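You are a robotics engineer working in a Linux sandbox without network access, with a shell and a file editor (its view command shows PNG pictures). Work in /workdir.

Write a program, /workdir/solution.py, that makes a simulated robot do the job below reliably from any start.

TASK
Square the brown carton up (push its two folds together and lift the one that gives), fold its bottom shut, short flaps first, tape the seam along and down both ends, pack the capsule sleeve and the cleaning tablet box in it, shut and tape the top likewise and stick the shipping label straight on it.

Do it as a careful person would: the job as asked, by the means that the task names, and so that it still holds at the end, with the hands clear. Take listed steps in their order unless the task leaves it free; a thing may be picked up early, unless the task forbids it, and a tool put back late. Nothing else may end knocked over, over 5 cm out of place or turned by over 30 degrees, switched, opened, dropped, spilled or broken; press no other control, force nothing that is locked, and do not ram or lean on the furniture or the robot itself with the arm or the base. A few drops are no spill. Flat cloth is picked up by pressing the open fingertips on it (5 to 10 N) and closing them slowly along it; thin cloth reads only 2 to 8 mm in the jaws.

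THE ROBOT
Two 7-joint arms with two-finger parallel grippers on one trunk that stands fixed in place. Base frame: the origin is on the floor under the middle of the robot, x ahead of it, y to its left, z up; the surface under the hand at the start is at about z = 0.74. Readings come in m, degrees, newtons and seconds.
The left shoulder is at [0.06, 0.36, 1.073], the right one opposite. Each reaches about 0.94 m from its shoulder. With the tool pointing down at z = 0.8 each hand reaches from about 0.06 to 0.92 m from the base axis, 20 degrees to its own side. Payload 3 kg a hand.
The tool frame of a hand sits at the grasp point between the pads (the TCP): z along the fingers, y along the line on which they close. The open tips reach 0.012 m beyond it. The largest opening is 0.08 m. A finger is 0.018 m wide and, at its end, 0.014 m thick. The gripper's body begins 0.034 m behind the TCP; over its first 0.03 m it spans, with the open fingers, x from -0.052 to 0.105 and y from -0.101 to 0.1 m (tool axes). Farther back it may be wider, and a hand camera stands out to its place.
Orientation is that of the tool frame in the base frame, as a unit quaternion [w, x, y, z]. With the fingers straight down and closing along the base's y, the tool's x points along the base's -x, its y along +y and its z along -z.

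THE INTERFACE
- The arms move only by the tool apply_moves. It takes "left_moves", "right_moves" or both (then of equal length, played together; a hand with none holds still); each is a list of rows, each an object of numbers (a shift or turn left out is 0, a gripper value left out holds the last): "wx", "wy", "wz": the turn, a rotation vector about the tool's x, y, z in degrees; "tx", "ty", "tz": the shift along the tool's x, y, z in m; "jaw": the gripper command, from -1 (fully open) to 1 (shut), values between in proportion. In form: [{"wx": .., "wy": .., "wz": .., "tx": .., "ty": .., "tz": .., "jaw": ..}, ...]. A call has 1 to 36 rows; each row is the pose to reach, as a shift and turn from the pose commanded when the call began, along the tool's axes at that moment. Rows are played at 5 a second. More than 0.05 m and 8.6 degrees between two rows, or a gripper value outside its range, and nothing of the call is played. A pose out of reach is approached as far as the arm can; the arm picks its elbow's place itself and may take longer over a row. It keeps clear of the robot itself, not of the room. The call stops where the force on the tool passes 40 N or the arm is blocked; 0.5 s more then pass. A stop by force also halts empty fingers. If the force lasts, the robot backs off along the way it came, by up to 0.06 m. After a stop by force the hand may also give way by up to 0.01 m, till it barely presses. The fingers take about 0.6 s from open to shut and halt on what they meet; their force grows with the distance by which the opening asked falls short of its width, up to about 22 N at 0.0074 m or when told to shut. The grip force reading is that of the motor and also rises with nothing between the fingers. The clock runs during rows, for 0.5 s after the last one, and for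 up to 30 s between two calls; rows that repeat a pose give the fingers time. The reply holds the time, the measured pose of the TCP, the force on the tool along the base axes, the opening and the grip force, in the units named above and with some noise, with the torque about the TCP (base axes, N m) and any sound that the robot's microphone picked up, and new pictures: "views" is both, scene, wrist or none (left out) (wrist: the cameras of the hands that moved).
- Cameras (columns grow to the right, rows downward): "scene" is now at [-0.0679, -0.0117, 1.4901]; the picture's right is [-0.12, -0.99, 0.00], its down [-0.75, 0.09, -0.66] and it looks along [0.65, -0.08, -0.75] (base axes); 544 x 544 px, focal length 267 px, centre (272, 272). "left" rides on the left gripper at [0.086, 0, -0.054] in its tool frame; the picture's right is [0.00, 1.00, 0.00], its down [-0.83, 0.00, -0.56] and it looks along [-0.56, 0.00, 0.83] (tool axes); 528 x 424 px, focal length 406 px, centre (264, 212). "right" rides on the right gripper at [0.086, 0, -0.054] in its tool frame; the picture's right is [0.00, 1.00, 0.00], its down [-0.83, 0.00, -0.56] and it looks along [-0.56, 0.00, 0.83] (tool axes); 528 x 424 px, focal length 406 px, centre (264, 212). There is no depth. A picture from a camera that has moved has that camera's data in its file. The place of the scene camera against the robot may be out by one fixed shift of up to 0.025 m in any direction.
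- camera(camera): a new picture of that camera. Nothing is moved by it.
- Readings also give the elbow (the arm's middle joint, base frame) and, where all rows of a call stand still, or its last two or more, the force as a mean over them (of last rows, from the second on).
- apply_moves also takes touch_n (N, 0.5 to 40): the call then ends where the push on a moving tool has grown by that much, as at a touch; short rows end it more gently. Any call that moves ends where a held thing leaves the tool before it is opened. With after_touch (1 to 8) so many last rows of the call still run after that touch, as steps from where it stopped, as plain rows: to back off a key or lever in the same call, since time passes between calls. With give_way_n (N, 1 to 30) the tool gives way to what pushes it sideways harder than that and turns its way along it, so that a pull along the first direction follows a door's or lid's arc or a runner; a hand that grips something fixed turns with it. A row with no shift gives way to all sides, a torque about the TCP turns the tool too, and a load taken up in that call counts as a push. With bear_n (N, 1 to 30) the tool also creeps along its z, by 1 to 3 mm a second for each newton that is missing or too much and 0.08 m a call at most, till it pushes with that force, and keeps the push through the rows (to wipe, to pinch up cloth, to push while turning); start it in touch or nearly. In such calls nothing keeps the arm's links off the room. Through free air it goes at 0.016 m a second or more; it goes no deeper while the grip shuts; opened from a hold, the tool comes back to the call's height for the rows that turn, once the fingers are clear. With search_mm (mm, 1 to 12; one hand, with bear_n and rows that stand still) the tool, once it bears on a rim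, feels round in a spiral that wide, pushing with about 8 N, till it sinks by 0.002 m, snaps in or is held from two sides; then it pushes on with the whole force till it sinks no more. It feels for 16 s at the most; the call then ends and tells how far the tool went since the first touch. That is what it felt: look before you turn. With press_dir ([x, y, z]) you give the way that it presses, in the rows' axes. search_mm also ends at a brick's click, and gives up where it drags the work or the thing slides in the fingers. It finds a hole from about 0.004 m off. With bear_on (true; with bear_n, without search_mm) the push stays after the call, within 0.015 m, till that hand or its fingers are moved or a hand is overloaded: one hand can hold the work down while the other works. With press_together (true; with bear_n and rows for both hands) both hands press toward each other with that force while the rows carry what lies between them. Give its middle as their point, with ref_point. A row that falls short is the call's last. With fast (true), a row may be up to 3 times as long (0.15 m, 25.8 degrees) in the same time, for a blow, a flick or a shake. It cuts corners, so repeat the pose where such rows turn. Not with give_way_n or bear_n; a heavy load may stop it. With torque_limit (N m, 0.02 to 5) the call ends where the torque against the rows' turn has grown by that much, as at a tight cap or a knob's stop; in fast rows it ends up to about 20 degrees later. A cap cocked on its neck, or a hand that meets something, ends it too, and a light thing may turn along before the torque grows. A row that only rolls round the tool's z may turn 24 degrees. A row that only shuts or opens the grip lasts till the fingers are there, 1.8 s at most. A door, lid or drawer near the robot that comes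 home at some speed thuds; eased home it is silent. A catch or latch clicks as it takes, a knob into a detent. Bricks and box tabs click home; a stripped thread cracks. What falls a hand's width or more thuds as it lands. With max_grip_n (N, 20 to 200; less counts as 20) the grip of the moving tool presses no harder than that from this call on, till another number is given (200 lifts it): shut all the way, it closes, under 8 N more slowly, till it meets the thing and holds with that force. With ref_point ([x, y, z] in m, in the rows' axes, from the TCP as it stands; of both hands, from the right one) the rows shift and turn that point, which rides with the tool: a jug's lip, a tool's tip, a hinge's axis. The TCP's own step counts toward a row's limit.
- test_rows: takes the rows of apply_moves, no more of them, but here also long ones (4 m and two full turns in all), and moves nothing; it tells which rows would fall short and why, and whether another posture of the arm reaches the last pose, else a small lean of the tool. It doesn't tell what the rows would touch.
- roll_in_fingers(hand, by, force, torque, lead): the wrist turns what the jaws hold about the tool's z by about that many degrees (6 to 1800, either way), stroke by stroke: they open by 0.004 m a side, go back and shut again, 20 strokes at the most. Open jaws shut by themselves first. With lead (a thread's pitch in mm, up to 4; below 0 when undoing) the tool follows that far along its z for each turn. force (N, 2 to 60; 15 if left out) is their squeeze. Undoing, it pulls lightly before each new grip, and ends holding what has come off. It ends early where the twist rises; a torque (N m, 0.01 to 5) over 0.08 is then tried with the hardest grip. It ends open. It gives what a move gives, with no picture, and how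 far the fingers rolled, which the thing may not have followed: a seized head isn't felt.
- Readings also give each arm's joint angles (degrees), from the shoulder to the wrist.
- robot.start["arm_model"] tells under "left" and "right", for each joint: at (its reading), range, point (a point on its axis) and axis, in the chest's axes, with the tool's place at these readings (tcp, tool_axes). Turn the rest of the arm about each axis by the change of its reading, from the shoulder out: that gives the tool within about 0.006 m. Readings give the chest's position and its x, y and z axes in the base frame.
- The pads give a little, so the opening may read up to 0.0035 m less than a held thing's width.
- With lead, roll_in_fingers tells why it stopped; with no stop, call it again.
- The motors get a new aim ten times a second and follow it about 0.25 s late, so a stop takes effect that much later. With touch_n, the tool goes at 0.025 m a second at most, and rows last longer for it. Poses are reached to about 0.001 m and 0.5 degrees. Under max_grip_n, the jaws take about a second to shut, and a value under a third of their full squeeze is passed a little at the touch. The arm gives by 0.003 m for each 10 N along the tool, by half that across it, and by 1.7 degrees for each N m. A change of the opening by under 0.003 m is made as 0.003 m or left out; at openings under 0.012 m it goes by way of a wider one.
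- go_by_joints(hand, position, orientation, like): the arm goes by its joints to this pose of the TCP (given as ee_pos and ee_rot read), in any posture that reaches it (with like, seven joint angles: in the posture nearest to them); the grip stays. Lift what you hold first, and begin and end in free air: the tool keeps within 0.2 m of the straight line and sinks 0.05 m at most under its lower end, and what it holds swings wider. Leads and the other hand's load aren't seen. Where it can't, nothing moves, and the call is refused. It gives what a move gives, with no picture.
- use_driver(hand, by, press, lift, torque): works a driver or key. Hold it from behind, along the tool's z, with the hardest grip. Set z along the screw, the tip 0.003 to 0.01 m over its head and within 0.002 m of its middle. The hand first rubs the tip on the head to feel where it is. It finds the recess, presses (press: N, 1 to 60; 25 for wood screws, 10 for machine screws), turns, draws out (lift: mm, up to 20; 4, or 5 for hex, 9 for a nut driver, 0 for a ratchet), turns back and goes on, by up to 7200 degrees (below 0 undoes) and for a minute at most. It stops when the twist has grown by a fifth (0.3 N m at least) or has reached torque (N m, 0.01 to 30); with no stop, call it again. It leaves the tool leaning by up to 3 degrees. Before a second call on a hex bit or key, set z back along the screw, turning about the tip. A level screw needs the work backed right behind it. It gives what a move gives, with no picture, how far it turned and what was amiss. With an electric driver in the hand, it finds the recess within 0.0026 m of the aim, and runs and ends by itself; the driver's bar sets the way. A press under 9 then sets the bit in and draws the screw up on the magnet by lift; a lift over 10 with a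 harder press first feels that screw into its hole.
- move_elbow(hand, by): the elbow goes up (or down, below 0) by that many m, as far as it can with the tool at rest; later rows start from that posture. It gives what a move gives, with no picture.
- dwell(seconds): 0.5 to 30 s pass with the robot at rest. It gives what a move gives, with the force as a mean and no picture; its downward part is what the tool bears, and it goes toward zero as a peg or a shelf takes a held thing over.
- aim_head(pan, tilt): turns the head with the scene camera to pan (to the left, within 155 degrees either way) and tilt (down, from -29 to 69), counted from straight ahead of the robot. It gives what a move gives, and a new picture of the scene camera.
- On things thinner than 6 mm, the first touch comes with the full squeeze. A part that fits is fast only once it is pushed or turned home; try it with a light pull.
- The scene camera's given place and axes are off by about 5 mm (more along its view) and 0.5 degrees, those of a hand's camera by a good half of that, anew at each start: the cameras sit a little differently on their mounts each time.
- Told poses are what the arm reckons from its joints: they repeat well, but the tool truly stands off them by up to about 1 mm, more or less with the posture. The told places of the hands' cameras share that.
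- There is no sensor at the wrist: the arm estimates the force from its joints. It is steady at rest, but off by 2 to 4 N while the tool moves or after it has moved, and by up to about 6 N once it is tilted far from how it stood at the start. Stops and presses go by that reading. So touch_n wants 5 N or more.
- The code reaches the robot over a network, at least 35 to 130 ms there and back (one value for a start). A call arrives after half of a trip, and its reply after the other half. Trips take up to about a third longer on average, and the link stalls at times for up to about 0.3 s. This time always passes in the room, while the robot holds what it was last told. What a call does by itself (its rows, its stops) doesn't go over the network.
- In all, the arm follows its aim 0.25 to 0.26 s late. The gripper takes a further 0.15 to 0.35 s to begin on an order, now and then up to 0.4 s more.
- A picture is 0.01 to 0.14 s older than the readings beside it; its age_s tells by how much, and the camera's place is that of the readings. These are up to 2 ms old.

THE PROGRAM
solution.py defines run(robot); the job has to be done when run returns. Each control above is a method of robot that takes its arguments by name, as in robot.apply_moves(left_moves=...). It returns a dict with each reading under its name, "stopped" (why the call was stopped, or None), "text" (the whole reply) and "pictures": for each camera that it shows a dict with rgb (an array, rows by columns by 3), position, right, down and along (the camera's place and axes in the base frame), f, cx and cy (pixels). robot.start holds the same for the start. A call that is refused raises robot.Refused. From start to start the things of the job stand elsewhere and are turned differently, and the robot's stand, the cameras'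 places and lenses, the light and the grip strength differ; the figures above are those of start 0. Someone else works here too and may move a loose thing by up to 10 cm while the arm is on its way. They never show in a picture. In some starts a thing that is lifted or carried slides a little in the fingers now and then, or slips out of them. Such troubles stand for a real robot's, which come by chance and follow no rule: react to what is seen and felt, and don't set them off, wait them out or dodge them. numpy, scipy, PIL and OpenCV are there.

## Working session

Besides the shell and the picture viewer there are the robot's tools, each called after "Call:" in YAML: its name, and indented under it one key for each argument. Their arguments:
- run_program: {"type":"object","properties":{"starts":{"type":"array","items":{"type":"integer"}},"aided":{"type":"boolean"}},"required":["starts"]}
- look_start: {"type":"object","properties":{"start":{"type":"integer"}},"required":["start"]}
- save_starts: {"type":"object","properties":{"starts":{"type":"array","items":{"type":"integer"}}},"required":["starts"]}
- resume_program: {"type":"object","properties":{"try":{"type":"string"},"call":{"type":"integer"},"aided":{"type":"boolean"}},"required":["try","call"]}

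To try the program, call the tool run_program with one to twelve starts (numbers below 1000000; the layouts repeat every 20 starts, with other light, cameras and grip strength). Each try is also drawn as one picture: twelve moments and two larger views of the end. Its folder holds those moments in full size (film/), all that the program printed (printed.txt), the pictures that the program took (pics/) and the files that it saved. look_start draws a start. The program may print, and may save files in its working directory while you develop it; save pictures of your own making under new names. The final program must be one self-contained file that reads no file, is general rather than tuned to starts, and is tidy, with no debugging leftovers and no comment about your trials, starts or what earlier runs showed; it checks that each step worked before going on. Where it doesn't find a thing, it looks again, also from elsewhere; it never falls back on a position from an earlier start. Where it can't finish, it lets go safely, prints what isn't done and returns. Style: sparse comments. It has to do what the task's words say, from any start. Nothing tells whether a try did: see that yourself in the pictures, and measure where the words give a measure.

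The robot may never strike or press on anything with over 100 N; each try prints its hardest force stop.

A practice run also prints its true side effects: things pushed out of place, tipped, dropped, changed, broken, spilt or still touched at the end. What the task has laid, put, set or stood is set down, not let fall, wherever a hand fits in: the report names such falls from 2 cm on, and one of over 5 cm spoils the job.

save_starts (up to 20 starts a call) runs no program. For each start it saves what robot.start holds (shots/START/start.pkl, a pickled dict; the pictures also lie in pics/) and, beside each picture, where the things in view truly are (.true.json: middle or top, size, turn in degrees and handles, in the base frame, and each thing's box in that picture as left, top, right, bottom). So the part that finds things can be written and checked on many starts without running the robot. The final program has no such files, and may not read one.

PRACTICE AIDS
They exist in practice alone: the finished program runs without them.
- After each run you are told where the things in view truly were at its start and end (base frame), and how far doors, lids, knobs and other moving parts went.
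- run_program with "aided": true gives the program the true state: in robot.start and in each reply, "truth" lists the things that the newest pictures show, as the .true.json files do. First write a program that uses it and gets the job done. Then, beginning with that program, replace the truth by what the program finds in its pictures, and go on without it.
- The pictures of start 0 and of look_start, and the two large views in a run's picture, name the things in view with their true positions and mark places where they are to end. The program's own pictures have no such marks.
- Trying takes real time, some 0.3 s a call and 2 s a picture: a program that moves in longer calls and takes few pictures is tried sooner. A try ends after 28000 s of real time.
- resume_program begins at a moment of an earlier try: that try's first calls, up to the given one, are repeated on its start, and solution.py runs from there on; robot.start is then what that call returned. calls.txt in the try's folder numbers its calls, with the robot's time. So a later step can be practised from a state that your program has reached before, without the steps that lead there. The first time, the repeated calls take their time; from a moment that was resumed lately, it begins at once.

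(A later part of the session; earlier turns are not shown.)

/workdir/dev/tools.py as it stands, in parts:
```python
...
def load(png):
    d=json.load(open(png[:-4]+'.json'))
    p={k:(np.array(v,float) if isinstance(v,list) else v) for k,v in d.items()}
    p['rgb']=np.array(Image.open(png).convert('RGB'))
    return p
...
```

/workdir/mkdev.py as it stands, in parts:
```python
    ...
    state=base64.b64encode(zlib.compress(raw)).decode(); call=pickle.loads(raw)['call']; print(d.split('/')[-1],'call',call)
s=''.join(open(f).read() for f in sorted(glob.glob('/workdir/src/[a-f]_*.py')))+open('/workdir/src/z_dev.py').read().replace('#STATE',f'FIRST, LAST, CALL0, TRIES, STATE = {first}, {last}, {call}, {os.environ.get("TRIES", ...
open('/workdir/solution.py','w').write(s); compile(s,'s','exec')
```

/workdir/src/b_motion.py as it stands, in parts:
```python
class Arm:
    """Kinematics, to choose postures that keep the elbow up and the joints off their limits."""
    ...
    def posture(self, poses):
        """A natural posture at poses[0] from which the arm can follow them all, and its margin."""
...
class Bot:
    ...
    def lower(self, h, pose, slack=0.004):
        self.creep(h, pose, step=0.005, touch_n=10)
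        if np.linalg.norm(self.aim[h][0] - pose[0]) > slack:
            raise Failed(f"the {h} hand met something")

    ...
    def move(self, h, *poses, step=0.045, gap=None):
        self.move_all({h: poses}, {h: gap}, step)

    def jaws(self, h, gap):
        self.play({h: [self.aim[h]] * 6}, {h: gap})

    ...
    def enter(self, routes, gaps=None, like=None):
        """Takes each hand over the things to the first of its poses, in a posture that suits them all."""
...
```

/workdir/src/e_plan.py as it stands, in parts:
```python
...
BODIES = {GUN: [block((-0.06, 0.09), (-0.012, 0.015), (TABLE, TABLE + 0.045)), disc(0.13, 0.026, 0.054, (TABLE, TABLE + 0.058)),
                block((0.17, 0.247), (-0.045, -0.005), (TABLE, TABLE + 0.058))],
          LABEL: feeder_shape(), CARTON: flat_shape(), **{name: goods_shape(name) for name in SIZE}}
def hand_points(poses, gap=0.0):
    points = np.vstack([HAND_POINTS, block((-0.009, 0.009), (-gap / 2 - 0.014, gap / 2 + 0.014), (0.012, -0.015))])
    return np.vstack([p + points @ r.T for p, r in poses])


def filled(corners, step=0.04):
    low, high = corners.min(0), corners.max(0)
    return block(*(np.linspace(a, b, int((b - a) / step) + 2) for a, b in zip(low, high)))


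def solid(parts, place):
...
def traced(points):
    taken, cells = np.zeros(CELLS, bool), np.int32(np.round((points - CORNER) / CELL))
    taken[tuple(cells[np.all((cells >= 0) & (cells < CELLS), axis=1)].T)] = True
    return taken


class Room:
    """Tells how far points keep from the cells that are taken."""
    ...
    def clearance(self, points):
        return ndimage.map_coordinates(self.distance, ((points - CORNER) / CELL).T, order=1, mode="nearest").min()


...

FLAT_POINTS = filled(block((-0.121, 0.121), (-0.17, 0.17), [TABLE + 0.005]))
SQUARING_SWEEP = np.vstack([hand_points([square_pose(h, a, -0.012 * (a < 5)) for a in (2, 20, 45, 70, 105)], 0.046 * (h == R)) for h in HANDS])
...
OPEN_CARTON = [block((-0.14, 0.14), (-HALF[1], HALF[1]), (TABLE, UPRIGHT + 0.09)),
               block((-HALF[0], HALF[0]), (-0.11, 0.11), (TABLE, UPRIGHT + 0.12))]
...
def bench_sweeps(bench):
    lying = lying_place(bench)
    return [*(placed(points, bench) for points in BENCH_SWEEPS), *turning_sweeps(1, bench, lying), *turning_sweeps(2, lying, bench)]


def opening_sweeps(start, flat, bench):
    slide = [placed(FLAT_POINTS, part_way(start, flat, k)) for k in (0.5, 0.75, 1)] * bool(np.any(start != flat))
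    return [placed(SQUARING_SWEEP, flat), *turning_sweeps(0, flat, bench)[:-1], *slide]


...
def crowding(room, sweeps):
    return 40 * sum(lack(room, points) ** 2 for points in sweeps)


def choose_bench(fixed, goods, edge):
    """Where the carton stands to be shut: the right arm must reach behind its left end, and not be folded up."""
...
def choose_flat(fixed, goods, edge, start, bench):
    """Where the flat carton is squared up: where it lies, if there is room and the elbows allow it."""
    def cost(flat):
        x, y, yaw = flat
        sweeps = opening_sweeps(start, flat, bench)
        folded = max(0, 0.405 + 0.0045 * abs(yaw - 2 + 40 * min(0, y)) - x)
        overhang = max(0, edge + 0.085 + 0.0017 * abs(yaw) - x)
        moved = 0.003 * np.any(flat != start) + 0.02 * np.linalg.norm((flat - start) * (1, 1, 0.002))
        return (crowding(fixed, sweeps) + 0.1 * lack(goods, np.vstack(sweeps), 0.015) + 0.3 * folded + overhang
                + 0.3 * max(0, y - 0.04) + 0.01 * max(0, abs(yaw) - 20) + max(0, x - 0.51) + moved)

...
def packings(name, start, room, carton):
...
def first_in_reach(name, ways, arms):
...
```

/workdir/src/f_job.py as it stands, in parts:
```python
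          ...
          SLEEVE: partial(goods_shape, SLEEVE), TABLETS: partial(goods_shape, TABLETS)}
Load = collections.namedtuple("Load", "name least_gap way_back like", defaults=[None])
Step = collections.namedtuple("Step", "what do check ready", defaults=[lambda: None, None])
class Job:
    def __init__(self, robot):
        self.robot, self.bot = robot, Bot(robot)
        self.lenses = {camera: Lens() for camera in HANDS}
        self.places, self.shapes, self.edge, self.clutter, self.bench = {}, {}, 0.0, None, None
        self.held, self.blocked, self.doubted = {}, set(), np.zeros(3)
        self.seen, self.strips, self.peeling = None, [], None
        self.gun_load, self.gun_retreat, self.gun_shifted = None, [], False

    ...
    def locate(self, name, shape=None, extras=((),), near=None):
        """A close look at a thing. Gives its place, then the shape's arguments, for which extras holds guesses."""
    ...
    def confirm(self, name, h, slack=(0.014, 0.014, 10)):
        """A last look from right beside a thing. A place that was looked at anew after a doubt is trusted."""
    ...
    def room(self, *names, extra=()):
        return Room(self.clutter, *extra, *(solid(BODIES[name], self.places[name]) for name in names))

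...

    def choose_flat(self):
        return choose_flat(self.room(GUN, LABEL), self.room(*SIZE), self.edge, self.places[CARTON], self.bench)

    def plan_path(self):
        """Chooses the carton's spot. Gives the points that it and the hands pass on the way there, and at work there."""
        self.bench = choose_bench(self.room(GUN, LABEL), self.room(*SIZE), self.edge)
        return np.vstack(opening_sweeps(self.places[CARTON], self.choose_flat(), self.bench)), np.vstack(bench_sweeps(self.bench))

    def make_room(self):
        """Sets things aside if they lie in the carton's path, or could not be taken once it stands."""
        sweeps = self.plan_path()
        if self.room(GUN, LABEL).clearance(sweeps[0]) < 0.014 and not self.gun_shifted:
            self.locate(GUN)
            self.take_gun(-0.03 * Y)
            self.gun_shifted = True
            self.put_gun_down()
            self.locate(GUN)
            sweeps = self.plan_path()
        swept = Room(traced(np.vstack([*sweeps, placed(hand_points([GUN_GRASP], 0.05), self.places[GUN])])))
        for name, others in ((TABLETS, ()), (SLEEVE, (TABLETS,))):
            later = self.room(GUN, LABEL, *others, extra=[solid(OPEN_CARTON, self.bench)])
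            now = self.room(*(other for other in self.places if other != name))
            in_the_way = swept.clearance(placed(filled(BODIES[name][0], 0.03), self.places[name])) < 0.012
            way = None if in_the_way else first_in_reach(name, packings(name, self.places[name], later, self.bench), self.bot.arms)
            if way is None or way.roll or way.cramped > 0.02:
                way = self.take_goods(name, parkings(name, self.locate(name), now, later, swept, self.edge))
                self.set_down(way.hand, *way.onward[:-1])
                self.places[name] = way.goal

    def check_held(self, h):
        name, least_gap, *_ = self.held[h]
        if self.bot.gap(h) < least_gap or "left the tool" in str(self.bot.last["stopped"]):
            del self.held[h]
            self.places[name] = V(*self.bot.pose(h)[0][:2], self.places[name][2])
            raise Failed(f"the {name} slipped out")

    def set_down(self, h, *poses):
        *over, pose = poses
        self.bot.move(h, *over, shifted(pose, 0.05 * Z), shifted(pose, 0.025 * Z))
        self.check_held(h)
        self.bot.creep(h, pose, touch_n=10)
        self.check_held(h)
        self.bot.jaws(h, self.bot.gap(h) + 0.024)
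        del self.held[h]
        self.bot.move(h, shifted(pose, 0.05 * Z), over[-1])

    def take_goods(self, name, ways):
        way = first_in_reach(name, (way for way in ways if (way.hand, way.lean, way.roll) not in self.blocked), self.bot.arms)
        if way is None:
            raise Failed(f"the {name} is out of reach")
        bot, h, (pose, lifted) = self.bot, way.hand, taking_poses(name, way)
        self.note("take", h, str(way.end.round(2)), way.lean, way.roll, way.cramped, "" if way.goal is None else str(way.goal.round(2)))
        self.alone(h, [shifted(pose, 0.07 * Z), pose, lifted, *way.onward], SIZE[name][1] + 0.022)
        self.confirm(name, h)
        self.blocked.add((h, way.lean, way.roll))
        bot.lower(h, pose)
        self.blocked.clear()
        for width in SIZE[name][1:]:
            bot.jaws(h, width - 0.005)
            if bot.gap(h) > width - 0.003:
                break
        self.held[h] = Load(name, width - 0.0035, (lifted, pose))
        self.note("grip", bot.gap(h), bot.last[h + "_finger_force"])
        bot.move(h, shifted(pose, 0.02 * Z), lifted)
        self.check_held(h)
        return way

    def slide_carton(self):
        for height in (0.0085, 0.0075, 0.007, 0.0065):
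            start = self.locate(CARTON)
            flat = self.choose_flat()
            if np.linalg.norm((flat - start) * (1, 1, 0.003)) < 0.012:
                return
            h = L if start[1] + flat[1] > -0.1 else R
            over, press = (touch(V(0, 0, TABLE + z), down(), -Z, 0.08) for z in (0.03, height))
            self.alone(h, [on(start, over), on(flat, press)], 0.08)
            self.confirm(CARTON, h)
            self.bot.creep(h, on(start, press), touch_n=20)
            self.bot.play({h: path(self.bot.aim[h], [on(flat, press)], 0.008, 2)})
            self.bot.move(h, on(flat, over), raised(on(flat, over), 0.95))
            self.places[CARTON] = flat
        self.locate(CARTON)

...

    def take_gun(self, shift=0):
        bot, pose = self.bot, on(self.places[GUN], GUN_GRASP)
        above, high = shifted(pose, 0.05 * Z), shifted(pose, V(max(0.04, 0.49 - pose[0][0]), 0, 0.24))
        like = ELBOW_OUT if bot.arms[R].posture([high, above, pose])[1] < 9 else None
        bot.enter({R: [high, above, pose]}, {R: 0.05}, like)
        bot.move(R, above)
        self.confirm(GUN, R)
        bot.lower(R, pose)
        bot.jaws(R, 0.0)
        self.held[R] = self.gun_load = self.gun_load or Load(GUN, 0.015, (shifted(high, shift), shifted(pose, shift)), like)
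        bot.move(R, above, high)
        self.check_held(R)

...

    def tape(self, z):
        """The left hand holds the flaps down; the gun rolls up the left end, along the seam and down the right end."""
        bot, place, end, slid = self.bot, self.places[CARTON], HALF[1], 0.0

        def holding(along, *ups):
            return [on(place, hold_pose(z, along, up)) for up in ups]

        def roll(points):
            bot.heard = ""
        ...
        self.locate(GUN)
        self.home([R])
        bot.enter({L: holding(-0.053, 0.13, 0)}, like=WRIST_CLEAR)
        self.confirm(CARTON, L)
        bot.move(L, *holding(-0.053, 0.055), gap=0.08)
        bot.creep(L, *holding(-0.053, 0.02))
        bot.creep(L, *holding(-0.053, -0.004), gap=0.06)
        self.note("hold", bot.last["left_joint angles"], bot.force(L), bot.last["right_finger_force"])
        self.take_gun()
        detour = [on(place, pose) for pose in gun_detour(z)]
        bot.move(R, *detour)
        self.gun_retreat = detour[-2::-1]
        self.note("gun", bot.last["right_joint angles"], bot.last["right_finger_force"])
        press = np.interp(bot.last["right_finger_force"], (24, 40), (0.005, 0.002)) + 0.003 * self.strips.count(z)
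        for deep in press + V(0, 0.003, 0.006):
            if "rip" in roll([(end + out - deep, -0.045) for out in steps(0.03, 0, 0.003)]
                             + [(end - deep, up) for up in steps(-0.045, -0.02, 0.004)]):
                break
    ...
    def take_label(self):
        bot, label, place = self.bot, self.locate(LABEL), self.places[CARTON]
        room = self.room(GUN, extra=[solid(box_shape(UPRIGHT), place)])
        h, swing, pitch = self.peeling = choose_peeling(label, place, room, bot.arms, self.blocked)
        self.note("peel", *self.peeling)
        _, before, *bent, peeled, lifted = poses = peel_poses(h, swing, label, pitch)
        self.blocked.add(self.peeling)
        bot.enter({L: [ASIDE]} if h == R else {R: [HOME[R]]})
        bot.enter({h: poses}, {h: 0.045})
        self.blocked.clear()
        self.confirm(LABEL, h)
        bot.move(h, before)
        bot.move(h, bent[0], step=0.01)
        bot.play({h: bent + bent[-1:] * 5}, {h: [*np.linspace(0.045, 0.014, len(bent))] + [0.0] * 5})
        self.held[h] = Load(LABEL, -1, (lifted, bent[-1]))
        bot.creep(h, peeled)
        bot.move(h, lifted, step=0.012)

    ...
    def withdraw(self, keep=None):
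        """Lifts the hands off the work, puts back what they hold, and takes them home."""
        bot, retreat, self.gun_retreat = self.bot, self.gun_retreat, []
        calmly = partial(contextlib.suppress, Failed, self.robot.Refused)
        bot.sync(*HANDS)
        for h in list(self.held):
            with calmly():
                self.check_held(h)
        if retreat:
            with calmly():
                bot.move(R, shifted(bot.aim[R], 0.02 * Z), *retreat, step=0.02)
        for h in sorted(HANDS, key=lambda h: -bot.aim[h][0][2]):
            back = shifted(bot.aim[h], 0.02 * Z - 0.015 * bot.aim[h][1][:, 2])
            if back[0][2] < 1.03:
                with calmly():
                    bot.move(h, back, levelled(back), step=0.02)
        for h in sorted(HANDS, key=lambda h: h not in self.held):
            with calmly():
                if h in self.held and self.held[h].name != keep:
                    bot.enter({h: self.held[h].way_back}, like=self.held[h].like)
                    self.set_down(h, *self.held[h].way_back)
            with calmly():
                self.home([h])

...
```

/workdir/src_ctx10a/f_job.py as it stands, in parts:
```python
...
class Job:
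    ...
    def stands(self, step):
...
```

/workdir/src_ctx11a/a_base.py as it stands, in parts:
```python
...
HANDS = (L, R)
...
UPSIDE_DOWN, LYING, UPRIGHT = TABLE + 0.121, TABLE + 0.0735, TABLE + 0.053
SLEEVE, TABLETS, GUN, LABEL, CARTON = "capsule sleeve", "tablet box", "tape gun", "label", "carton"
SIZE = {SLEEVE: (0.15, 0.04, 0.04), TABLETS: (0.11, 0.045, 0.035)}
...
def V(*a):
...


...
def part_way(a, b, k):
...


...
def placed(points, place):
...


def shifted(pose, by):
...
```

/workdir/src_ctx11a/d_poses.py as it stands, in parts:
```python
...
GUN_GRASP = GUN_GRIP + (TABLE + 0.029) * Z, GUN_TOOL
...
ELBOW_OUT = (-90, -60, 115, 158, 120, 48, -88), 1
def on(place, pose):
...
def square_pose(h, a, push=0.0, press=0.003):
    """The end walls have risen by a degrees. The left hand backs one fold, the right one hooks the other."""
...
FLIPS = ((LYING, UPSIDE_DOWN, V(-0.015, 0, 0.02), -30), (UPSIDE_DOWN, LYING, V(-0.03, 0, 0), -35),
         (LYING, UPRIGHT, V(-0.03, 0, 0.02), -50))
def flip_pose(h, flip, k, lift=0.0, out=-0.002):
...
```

```bash
cd /workdir && cat > dev/p5.py <<'E'
import pickle,glob,sys,time
exec(''.join(open(f).read() for f in sorted(glob.glob('/workdir/src/[a-f]_*.py'))))
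np.set_printoptions(precision=3,suppress=True,linewidth=200)
S=pickle.load(open('/workdir/dev/surv.pkl','rb'))
st=pickle.load(open('/workdir/runs/100_start121/state14.pkl','rb'))
arms={h:Arm(st['start']['arm_model'][h],np.array(st['start']['chest position'])) for h in HANDS}
def margins(flat,bench):
    m=[arms[h].posture([on(flat,square_pose(h,a)) for a in (2,45,90,131)])[1] for h in HANDS]
    return np.round(m+[arms[h].posture([on(part_way(flat,bench,k),flip_pose(h,FLIPS[0],k,0.01)) for k in (0,0.3,0.6,1)])[1] for h in HANDS])
if __name__=='__main__':
  for i in (1,2,7,9,13,15):
    for x in (0,0.44,0.48):
        job=Job.__new__(Job); job.__dict__.update(S[i]); job.places=dict(job.places); job.places[GUN]=V(x or job.places[GUN][0],*job.places[GUN][1:])
        fixed=job.room(GUN,LABEL); job.plan_path(); flat=job.choose_flat(); start=job.places[CARTON]
        c=lambda sw:' '.join('%d'%min(99,1000*fixed.clearance(p)) for p in sw)
        body=placed(np.vstack([filled(BODIES[GUN][0]),*BODIES[GUN][1:]]),job.places[GUN])
        print(i,x,job.bench,c(bench_sweeps(job.bench)),'|',flat,c(opening_sweeps(start,flat,job.bench)),margins(flat,job.bench),'body %.3f'%job.room(CARTON,*SIZE).clearance(body))
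E
python dev/p5.py
```

```text
1 0 [ 0.455 -0.05   4.   ] 44 10 70 54 99 99 34 85 77 16 17 54 54 10 | [0.411 0.008 7.   ] 20 50 94 84 47 52 58 [ 7. 23. 14. 24.] body 0.093
1 0.44 [ 0.42 -0.05 -5.  ] 20 35 93 79 99 99 81 99 66 14 60 99 62 12 | [ 0.408 -0.037  4.   ] 25 71 99 73 72 89 77 [11. 18. 19. 20.] body 0.018
1 0.48 [ 0.42 -0.07 -2.  ] 30 49 92 77 99 99 90 99 71 20 59 99 66 16 | [ 0.408 -0.037  4.   ] 25 71 99 81 72 89 90 [11. 18. 19. 20.] body 0.013
2 0 [ 0.465 -0.17   1.   ] 42 18 40 23 99 70 50 94 78 19 18 60 56 18 | [ 0.471 -0.172 20.   ] 23 23 94 92 51 68 57 [11. 27.  6. 37.] body 0.004
2 0.44 [ 0.43 -0.17 -5.  ] 43 18 74 58 99 73 52 97 80 19 36 70 57 19 | [ 0.411 -0.211 11.   ] 24 53 99 86 51 67 82 [12. 13. 12. 28.] body 0.015
2 0.48 [ 0.435 -0.17  -5.   ] 44 18 70 54 99 73 50 96 79 20 34 69 57 20 | [ 0.412 -0.208  9.   ] 26 68 99 96 61 75 89 [14. 13. 16. 27.] body 0.039
7 0 [ 0.455 -0.12   4.   ] 22 12 55 37 99 64 42 92 77 16 11 59 54 10 | [  0.464  -0.122 -17.   ] 21 11 81 89 39 40 40 [44. 13. 29. 13.] body 0.034
7 0.44 [ 0.43 -0.12 -5.  ] 20 18 74 59 99 68 41 93 66 12 22 62 56 12 | [ 0.412 -0.146 12.   ] 18 47 82 70 57 57 58 [ 9. 16. 16. 27.] body 0.053
7 0.48 [ 0.44 -0.13 -5.  ] 34 18 67 50 99 74 46 95 72 20 24 65 60 20 | [ 0.437 -0.15  16.   ] 18 42 77 73 62 65 64 [ 9. 22. 11. 34.] body 0.066
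9 0 [ 0.44 -0.11  4.  ] 21 28 51 32 99 94 62 99 73 12 38 74 63 11 | [ 0.404 -0.075  5.   ] 24 72 99 70 71 58 45 [ 9. 15. 21. 19.] body 0.069
9 0.44 [ 0.42 -0.12 -2.  ] 31 53 67 50 99 99 99 99 70 14 83 99 67 10 | [ 0.405 -0.124  7.   ] 50 82 99 76 76 78 81 [ 9. 14. 26. 21.] body 0.066
9 0.48 [ 0.43 -0.14  1.  ] 27 61 59 41 99 99 80 94 71 20 76 93 65 17 | [ 0.405 -0.124  7.   ] 58 85 99 79 90 89 88 [ 9. 14. 26. 21.] body 0.060
13 0 [ 0.45 -0.13 -2.  ] 26 18 74 58 99 72 55 99 75 17 25 69 59 10 | [ 0.407 -0.101  7.   ] 17 49 97 74 59 48 38 [ 8. 15. 24. 21.] body 0.076
13 0.44 [ 0.425 -0.13  -2.   ] 20 28 95 81 99 81 77 99 71 11 55 84 70 10 | [ 0.408 -0.118  7.   ] 25 88 99 73 67 60 55 [ 9. 14. 26. 22.] body 0.078
13 0.48 [ 0.435 -0.15  -2.   ] 27 28 87 72 99 95 84 99 69 20 66 91 64 10 | [ 0.408 -0.118  7.   ] 25 90 99 80 67 60 55 [ 9. 14. 26. 22.] body 0.078
15 0 [ 0.455 -0.13  -2.   ] 19 8 55 37 99 51 43 88 71 11 14 54 45 -12 | [ 0.386 -0.127 -2.   ] 19 54 84 76 22 35 48 [15.  6. 26. 11.] body -0.002
15 0.44 [ 0.42 -0.13 -8.  ] 21 18 84 69 99 58 49 92 66 -7 37 64 50 9 | [ 0.405 -0.135  8.   ] 19 62 93 72 46 49 49 [10. 14. 24. 22.] body 0.056
15 0.48 [ 0.42 -0.15 -2.  ] 22 20 83 68 99 78 70 88 68 14 47 77 63 10 | [ 0.405 -0.135  8.   ] 19 62 95 75 67 66 49 [10. 14. 24. 22.] body 0.043
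```

```bash
cd /workdir && python - <<'E'
def sub(f,a,b,n=1):
    s=open(f).read(); assert s.count(a)>=1,(f,a); open(f,'w').write(s.replace(a,b) if n==0 else s.replace(a,b,n))
sub('src/e_plan.py','+ 0.3 * folded + overhang','+ 2 * folded + 2 * overhang')
f='src/f_job.py'
s=open(f).read()
a=s.index('    def plan_path(self):'); b=s.index('        for name, others in ((TABLETS, ())')
s=s[:a]+'''    def plan_path(self):
        """Chooses the carton's spot. Gives the points that it and the hands pass on the way there, and at work there."""
        self.bench = choose_bench(self.room(GUN, LABEL), self.room(*SIZE), self.edge)
        return opening_sweeps(self.places[CARTON], self.choose_flat(), self.bench) + bench_sweeps(self.bench)

    def make_room(self):
        """Sets things aside if they lie in the carton's path, or could not be taken once it stands."""
        sweeps, gun, room = self.plan_path(), self.places[GUN], self.room(CARTON, *SIZE)
        shifts = [x - gun[0] for x in (0.48, 0.46, 0.44) if x > gun[0] + 0.05 and room.clearance(placed(GUN_POINTS, (x, *gun[1:]))) > 0.012]
        if self.gun_load or shifts and not self.gun_shift and crowding(self.room(GUN, LABEL), sweeps) > 0.02:
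            self.locate(GUN)
            self.take_gun(*shifts[:1])
            self.put_gun_down()
            sweeps = self.plan_path()
        swept = Room(traced(np.vstack([*sweeps, placed(hand_points([GUN_GRASP], 0.05), self.places[GUN])])))
'''+s[b:]
a=s.index('    def take_gun(self'); b=s.index('    def tape(self, z)')
s=s[:a]+'''    def gun_way(self, place):
        """The poses down to the gun, and the posture that they need if it lies close to the shoulder."""
        pose = on(place, GUN_GRASP)
        way = [shifted(pose, V(max(0.04, 0.49 - pose[0][0]), 0, 0.24)), shifted(pose, 0.05 * Z), pose]
        return way, ELBOW_OUT if self.bot.arms[R].posture(way)[1] < 9 else None

    def take_gun(self, shift=0.0):
        """Picks the gun up. It is to be put down again this far ahead of where it lay."""
        bot, ((high, above, pose), like) = self.bot, self.gun_way(self.places[GUN])
        bot.enter({R: [high, above, pose]}, {R: 0.05}, like)
        bot.move(R, above)
        self.confirm(GUN, R)
        bot.lower(R, pose)
        bot.jaws(R, 0.0)
        if self.gun_load is None:
            self.gun_shift += shift
            place = self.places[GUN] + shift * X
            way, like = self.gun_way(place)
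            self.gun_load = Load(GUN, 0.015, place, way[::2], like)
        self.held[R] = self.gun_load
        bot.move(R, above, high)
        self.check_held(R)

    def put_gun_down(self):
        if self.gun_load.like:
            self.bot.enter({R: self.gun_load.way_back}, like=self.gun_load.like)
        self.set_down(R, self.gun_load.place, *self.gun_load.way_back)

'''+s[b:]
open(f,'w').write(s)
sub(f,'"name least_gap way_back like"','"name least_gap place way_back like"')
sub(f,'self.gun_load, self.gun_retreat, self.gun_shifted = None, [], False','self.gun_load, self.gun_retreat, self.gun_shift = None, [], 0.0')
sub(f,'''                self.set_down(way.hand, *way.onward[:-1])
                self.places[name] = way.goal
''','''                self.set_down(way.hand, way.goal, *way.onward[:-1])
''')
sub(f,'def set_down(self, h, *poses):','def set_down(self, h, place, *poses):')
sub(f,'''        del self.held[h]
        self.bot.move(h, shifted(pose, 0.05 * Z), over[-1])
''','''        self.places[self.held.pop(h).name], self.gun_load = place, None
        self.bot.move(h, shifted(pose, 0.05 * Z), over[-1])
''')
sub(f,'Load(name, width - 0.0035, (lifted, pose))','Load(name, width - 0.0035, way.end, (lifted, pose))')
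sub(f,'Load(LABEL, -1, (lifted, bent[-1]))','Load(LABEL, -1, label, (lifted, bent[-1]))')
sub(f,'''        self.take_gun()
''','''        self.take_gun(-self.gun_shift * (z == UPRIGHT))
''')
sub(f,'''                    bot.enter({h: self.held[h].way_back}, like=self.held[h].like)
                    self.set_down(h, *self.held[h].way_back)
''','''                    *_, place, way_back, like = self.held[h]
                    bot.enter({h: way_back}, like=like)
                    self.set_down(h, place, *way_back)
''')
sub('src/e_plan.py','''FLAT_POINTS = ''','''GUN_POINTS = np.vstack([filled(part, 0.03) for part in BODIES[GUN][::2]] + [BODIES[GUN][1]])
FLAT_POINTS = ''')
E
cat > dev/p6.py <<'E'
import sys; sys.argv=sys.argv[:1]; exec(open('/workdir/dev/p5.py').read().split("if __name__")[0])
class B: pass
for i in S:
    job=Job.__new__(Job); job.__dict__.update(S[i]); job.places=dict(job.places); job.gun_load=None; job.gun_shift=0; job.bot=B(); job.bot.arms=arms; job.blocked=set(); notes=[]
    job.locate=lambda name: job.places[name]
    def take_gun(shift=0): job.places[GUN]=job.places[GUN]+shift*X; notes.append('gun %.2f'%shift)
    job.take_gun=take_gun; job.put_gun_down=lambda:None
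    def take_goods(name,ways):
        w=first_in_reach(name,ways,arms); notes.append(f'{name[:3]} {w and (w.hand[0],w.lean,w.roll,round(w.cramped,3))} {w and w.goal.round(2)}'); job.n=name; return w
    job.take_goods=take_goods
    def set_down(h,place,*p): job.places[job.n]=place
    job.set_down=set_down
    t=time.time(); job.make_room(); flat=job.choose_flat(); fixed=job.room(GUN,LABEL); start=job.places[CARTON]
    mn=lambda room,sw:'%d'%(1000*min(room.clearance(p) for p in sw))
    later=job.room(GUN,LABEL,TABLETS,extra=[solid(OPEN_CARTON,job.bench)]); later2=job.room(GUN,LABEL,extra=[solid(OPEN_CARTON,job.bench)])
    pk=[first_in_reach(n,packings(n,job.places[n],r,job.bench),arms) for n,r in ((SLEEVE,later),(TABLETS,later2))]
    print(i,job.bench,mn(fixed,bench_sweeps(job.bench)),flat,mn(fixed,opening_sweeps(start,flat,job.bench)),'goods',mn(job.room(*SIZE),bench_sweeps(job.bench)+opening_sweeps(start,flat,job.bench)),margins(flat,job.bench),*notes,'| pack',[w and (w.hand[0],w.roll,round(float(w.cramped),3)) for w in pk],'%.0fs'%(time.time()-t))
E
python dev/p6.py 2>&1 | sed 's/np.float64//g'
```

```text
0 [ 0.435 -0.17  -2.   ] 10 [ 0.434 -0.171  3.   ] 32 goods 25 [20. 16. 26. 24.] tab ('r', 0, 0, (0.005)) [  0.64  -0.22 150.  ] cap ('r', 0, 14, (0.011)) [  0.64  -0.08 -90.  ] | pack [('r', 0, 0.001), ('r', 0, 0.001)] 7s
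1 [ 0.42 -0.07 -2.  ] 16 [ 0.445 -0.031 12.   ] 25 goods 12 [ 6. 28. 20. 32.] gun 0.15 tab ('l', 0, 0, (0.006)) [  0.66   0.24 120.  ] | pack [('l', 0, 0.015), ('l', 0, 0.001)] 8s
2 [ 0.465 -0.17   1.   ] 18 [ 0.471 -0.172 20.   ] 23 goods 23 [11. 27.  6. 37.] tab ('r', 0, 0, (0.014)) [   0.7    -0.54 -120.  ] cap ('l', 0, 0, (0.018)) [  0.62   0.16 120.  ] | pack [('l', 0, 0.008), ('r', 0, 0.001)] 6s
3 [ 0.42 -0.07 -5.  ] 14 [ 0.442  0.011 -6.   ] 25 goods 52 [25. 23. 27. 21.] tab ('l', -14, 0, (0.007)) [ 0.38  0.34 90.  ] cap ('r', 0, 0, (0.015)) [ 0.32 -0.58 90.  ] | pack [('r', 0, 0.001), ('l', 0, 0.001)] 7s
4 [ 0.42 -0.11 -2.  ] 10 [ 0.429 -0.078 10.   ] 26 goods 32 [ 8. 22. 23. 27.] tab ('l', 28, 0, (0.008)) [  0.38   0.34 -90.  ] cap ('l', -14, -14, (0.012)) [ 0.48  0.38 90.  ] | pack [('l', 0, 0.001), ('l', 0, 0.001)] 6s
5 [ 0.43 -0.1  -2.  ] 25 [ 0.43  -0.156  3.   ] 24 goods 42 [19. 15. 29. 23.] tab ('r', 28, 0, (0.01)) [  0.64  -0.36 -90.  ] cap ('l', 28, 0, (0.002)) [   0.46    0.22 -180.  ] | pack [('l', 0, 0.001), ('r', 0, 0.001)] 7s
6 [ 0.43 -0.13 -2.  ] 22 [ 0.413 -0.141  6.   ] 25 goods 30 [14. 14. 28. 22.] tab ('r', 14, 0, (0.021)) [   0.34   -0.44 -150.  ] cap ('l', 0, 0, (0.002)) [   0.62    0.18 -120.  ] | pack [('l', 0, 0.001), ('r', 14, 0.008)] 9s
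7 [ 0.44 -0.13 -5.  ] 18 [ 0.437 -0.152 15.   ] 15 goods 25 [10. 21. 13. 33.] gun 0.13 tab ('l', 0, -14, (0.012)) [  0.6    0.26 150.  ] cap ('l', 0, 0, (0.032)) [  0.6    0.14 120.  ] | pack [('l', 0, 0.012), ('l', 0, 0.001)] 8s
8 [ 0.42 -0.05 -2.  ] 8 [ 0.408 -0.034  3.   ] 38 goods 38 [10. 18. 19. 19.] tab ('r', 28, 0, (0.009)) [  0.62  -0.12 120.  ] cap ('l', 0, 0, (0.002)) [  0.38   0.42 120.  ] | pack [('l', 0, 0.001), ('r', 0, 0.001)] 7s
9 [ 0.44 -0.11  4.  ] 11 [ 0.408 -0.079  5.   ] 23 goods 31 [10. 15. 22. 20.] tab ('r', 14, 0, (0.007)) [   0.7    -0.58 -120.  ] cap ('l', 14, -14, (0.01)) [   0.34    0.26 -120.  ] | pack [('l', 0, 0.001), ('r', 0, 0.001)] 7s
10 [ 0.42 -0.08 -2.  ] 16 [ 0.446 -0.121  0.   ] 26 goods 38 [24. 18. 31. 22.] tab ('l', -14, 0, (0.012)) [ 0.38  0.24 90.  ] cap ('l', 28, 0, (0.022)) [  0.44   0.34 120.  ] | pack [('l', 0, 0.002), ('l', 0, 0.001)] 6s
11 [ 0.42 -0.13 -2.  ] 17 [ 0.447 -0.173  0.25 ] 22 goods 32 [26. 17. 29. 24.] tab ('l', 0, 0, (0.011)) [   0.38    0.2  -120.  ] cap ('l', 28, 0, (0.009)) [ 0.34  0.36 90.  ] | pack [('l', 0, 0.001), ('l', 0, 0.001)] 6s
12 [ 0.43 -0.1  -2.  ] 27 [ 0.499 -0.051 10.   ] 47 goods 33 [21. 35. 29. 38.] tab ('r', 0, -14, (0.009)) [ 0.38 -0.42 90.  ] cap ('l', 28, 0, (0.005)) [   0.44    0.3  -180.  ] | pack [('l', 0, 0.001), ('r', 0, 0.001)] 7s
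13 [ 0.45 -0.13 -2.  ] 10 [ 0.415 -0.101  8.   ] 14 goods 34 [ 8. 17. 24. 23.] cap ('l', 28, 0, (0.003)) [ 0.32  0.22 60.  ] | pack [('l', 0, 0.001), ('r', 0, 0.019)] 6s
14 [ 0.42 -0.08 -2.  ] 16 [ 0.448 -0.117  0.   ] 27 goods 11 [24. 18. 31. 23.] cap ('l', 0, -14, (0.009)) [ 0.38  0.26 90.  ] | pack [('l', 0, 0.001), ('r', 0, 0.001)] 6s
15 [ 0.42 -0.15 -2.  ] 10 [ 0.426 -0.135  5.   ] 17 goods 17 [14. 16. 28. 23.] gun 0.13 tab ('r', 28, 0, (0.024)) [   0.3    -0.52 -120.  ] | pack [('l', 0, 0.002), ('r', 0, 0.001)] 12s
16 [ 0.42 -0.05 -5.  ] 20 [ 0.459 -0.015 -7.   ] 24 goods 61 [29. 23. 31. 22.] | pack [('r', 0, 0.011), ('r', 0, 0.001)] 5s
17 [ 0.43 -0.11 -2.  ] 22 [ 0.408 -0.093  6.   ] 24 goods -12 [10. 15. 23. 21.] tab ('l', -14, 0, (0.004)) [  0.42   0.26 120.  ] | pack [('l', 0, 0.002), ('l', 0, 0.001)] 5s
18 [ 0.465 -0.16  -2.   ] 22 [ 0.488 -0.197  6.5  ] 16 goods 16 [28. 26. 24. 37.] tab ('r', 0, 0, (0.005)) [  0.68  -0.22 120.  ] | pack [('r', 0, 0.006), ('r', 0, 0.001)] 5s
19 [ 0.42 -0.07 -2.  ] 13 [ 0.46  -0.049 11.   ] 23 goods 27 [12. 29. 24. 33.] tab ('r', 0, -14, (0.03)) [  0.7   -0.22 -90.  ] cap ('l', 0, 0, (0.004)) [ 0.7   0.18 90.  ] | pack [('l', 0, 0.001), ('r', 0, 0.017)] 9s
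```

```bash
cd /workdir && python - <<'E'
def sub(f,a,b,n=1):
    s=open(f).read(); assert s.count(a)>=1,(f,a); open(f,'w').write(s.replace(a,b) if n==0 else s.replace(a,b,n))
f='src/f_job.py'
sub(f,'''        swept = Room(traced(np.vstack([*sweeps, placed(hand_points([GUN_GRASP], 0.05), self.places[GUN])])))
''','''        passed = np.vstack([*sweeps, placed(hand_points([GUN_GRASP], 0.05), self.places[GUN])])
''')
sub(f,'''            in_the_way = swept.clearance(placed(filled(BODIES[name][0], 0.03), self.places[name])) < 0.012
''','''            in_the_way = Room(solid(BODIES[name], self.places[name])).clearance(passed) < 0.014
''')
sub(f,'now, later, swept, self.edge))','now, later, Room(traced(passed)), self.edge))')
sub(f,'''    def choose_flat(self):
        return choose_flat(self.room(GUN, LABEL), self.room(*SIZE), self.edge, self.places[CARTON], self.bench)
''','''    def choose_flat(self, *fixed):
        return choose_flat(self.room(GUN, LABEL, *fixed), self.room(*SIZE), self.edge, self.places[CARTON], self.bench)
''')
sub(f,'''            flat = self.choose_flat()
''','''            flat = self.choose_flat(*SIZE)
''')
sub('src/z_dev.py','job.choose_flat()','job.choose_flat(*SIZE)')
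E
sed -i 's/flat=job.choose_flat();/flat=job.choose_flat(*SIZE);/' dev/p6.py; python dev/p6.py 2>&1 | sed 's/np.float64//g' | cut -c1-250 | grep -E "^(1|7|13|14|15|17|18|19) "
```

```text
1 [ 0.42 -0.07 -2.  ] 16 [ 0.445 -0.031 12.   ] 25 goods 71 [ 6. 28. 20. 32.] gun 0.15 tab ('l', 0, 0, (0.006)) [  0.66   0.24 120.  ] cap ('l', 0, 0, (0.009)) [  0.7    0.36 120.  ] | pack [('l', 0, 0.001), ('l', 0, 0.001)] 8s
7 [ 0.44 -0.13 -5.  ] 18 [ 0.437 -0.152 15.   ] 15 goods 25 [10. 21. 13. 33.] gun 0.13 tab ('l', 0, -14, (0.012)) [  0.6    0.26 150.  ] cap ('l', 0, 0, (0.032)) [  0.6    0.14 120.  ] | pack [('l', 0, 0.012), ('l', 0, 0.001)] 8s
13 [ 0.45 -0.13 -2.  ] 10 [ 0.414 -0.101  8.   ] 15 goods 34 [ 8. 17. 24. 23.] cap ('l', 28, 0, (0.003)) [ 0.32  0.22 60.  ] | pack [('l', 0, 0.001), ('r', 0, 0.019)] 5s
14 [ 0.42 -0.08 -2.  ] 16 [ 0.448 -0.117  0.   ] 27 goods 28 [24. 18. 31. 23.] tab ('r', 28, 14, (0.025)) [   0.34   -0.4  -120.  ] cap ('l', 0, -14, (0.009)) [ 0.38  0.26 90.  ] | pack [('l', 0, 0.001), ('r', 0, 0.001)] 7s
15 [ 0.42 -0.15 -2.  ] 10 [ 0.408 -0.136  8.   ] 17 goods 24 [11. 14. 24. 23.] gun 0.13 tab ('r', 28, 0, (0.024)) [   0.3    -0.52 -120.  ] | pack [('l', 0, 0.002), ('r', 0, 0.001)] 11s
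17 [ 0.43 -0.11 -2.  ] 22 [ 0.415 -0.09   6.   ] 25 goods 25 [11. 17. 24. 22.] tab ('l', -14, 0, (0.004)) [  0.42   0.26 120.  ] cap ('l', 0, 0, (0.001)) [  0.48   0.34 150.  ] | pack [('l', 0, 0.001), ('l', 0, 0.001)] 6s
18 [ 0.465 -0.16  -2.   ] 22 [ 0.488 -0.197  6.5  ] 16 goods 16 [28. 26. 24. 37.] tab ('r', 0, 0, (0.005)) [  0.68  -0.22 120.  ] | pack [('r', 0, 0.006), ('r', 0, 0.001)] 5s
19 [ 0.42 -0.07 -2.  ] 13 [ 0.46  -0.049 11.   ] 23 goods 27 [12. 29. 24. 33.] tab ('r', 0, -14, (0.03)) [  0.7   -0.22 -90.  ] cap ('l', 0, 0, (0.004)) [ 0.7   0.18 90.  ] | pack [('l', 0, 0.001), ('r', 0, 0.017)] 9s
```

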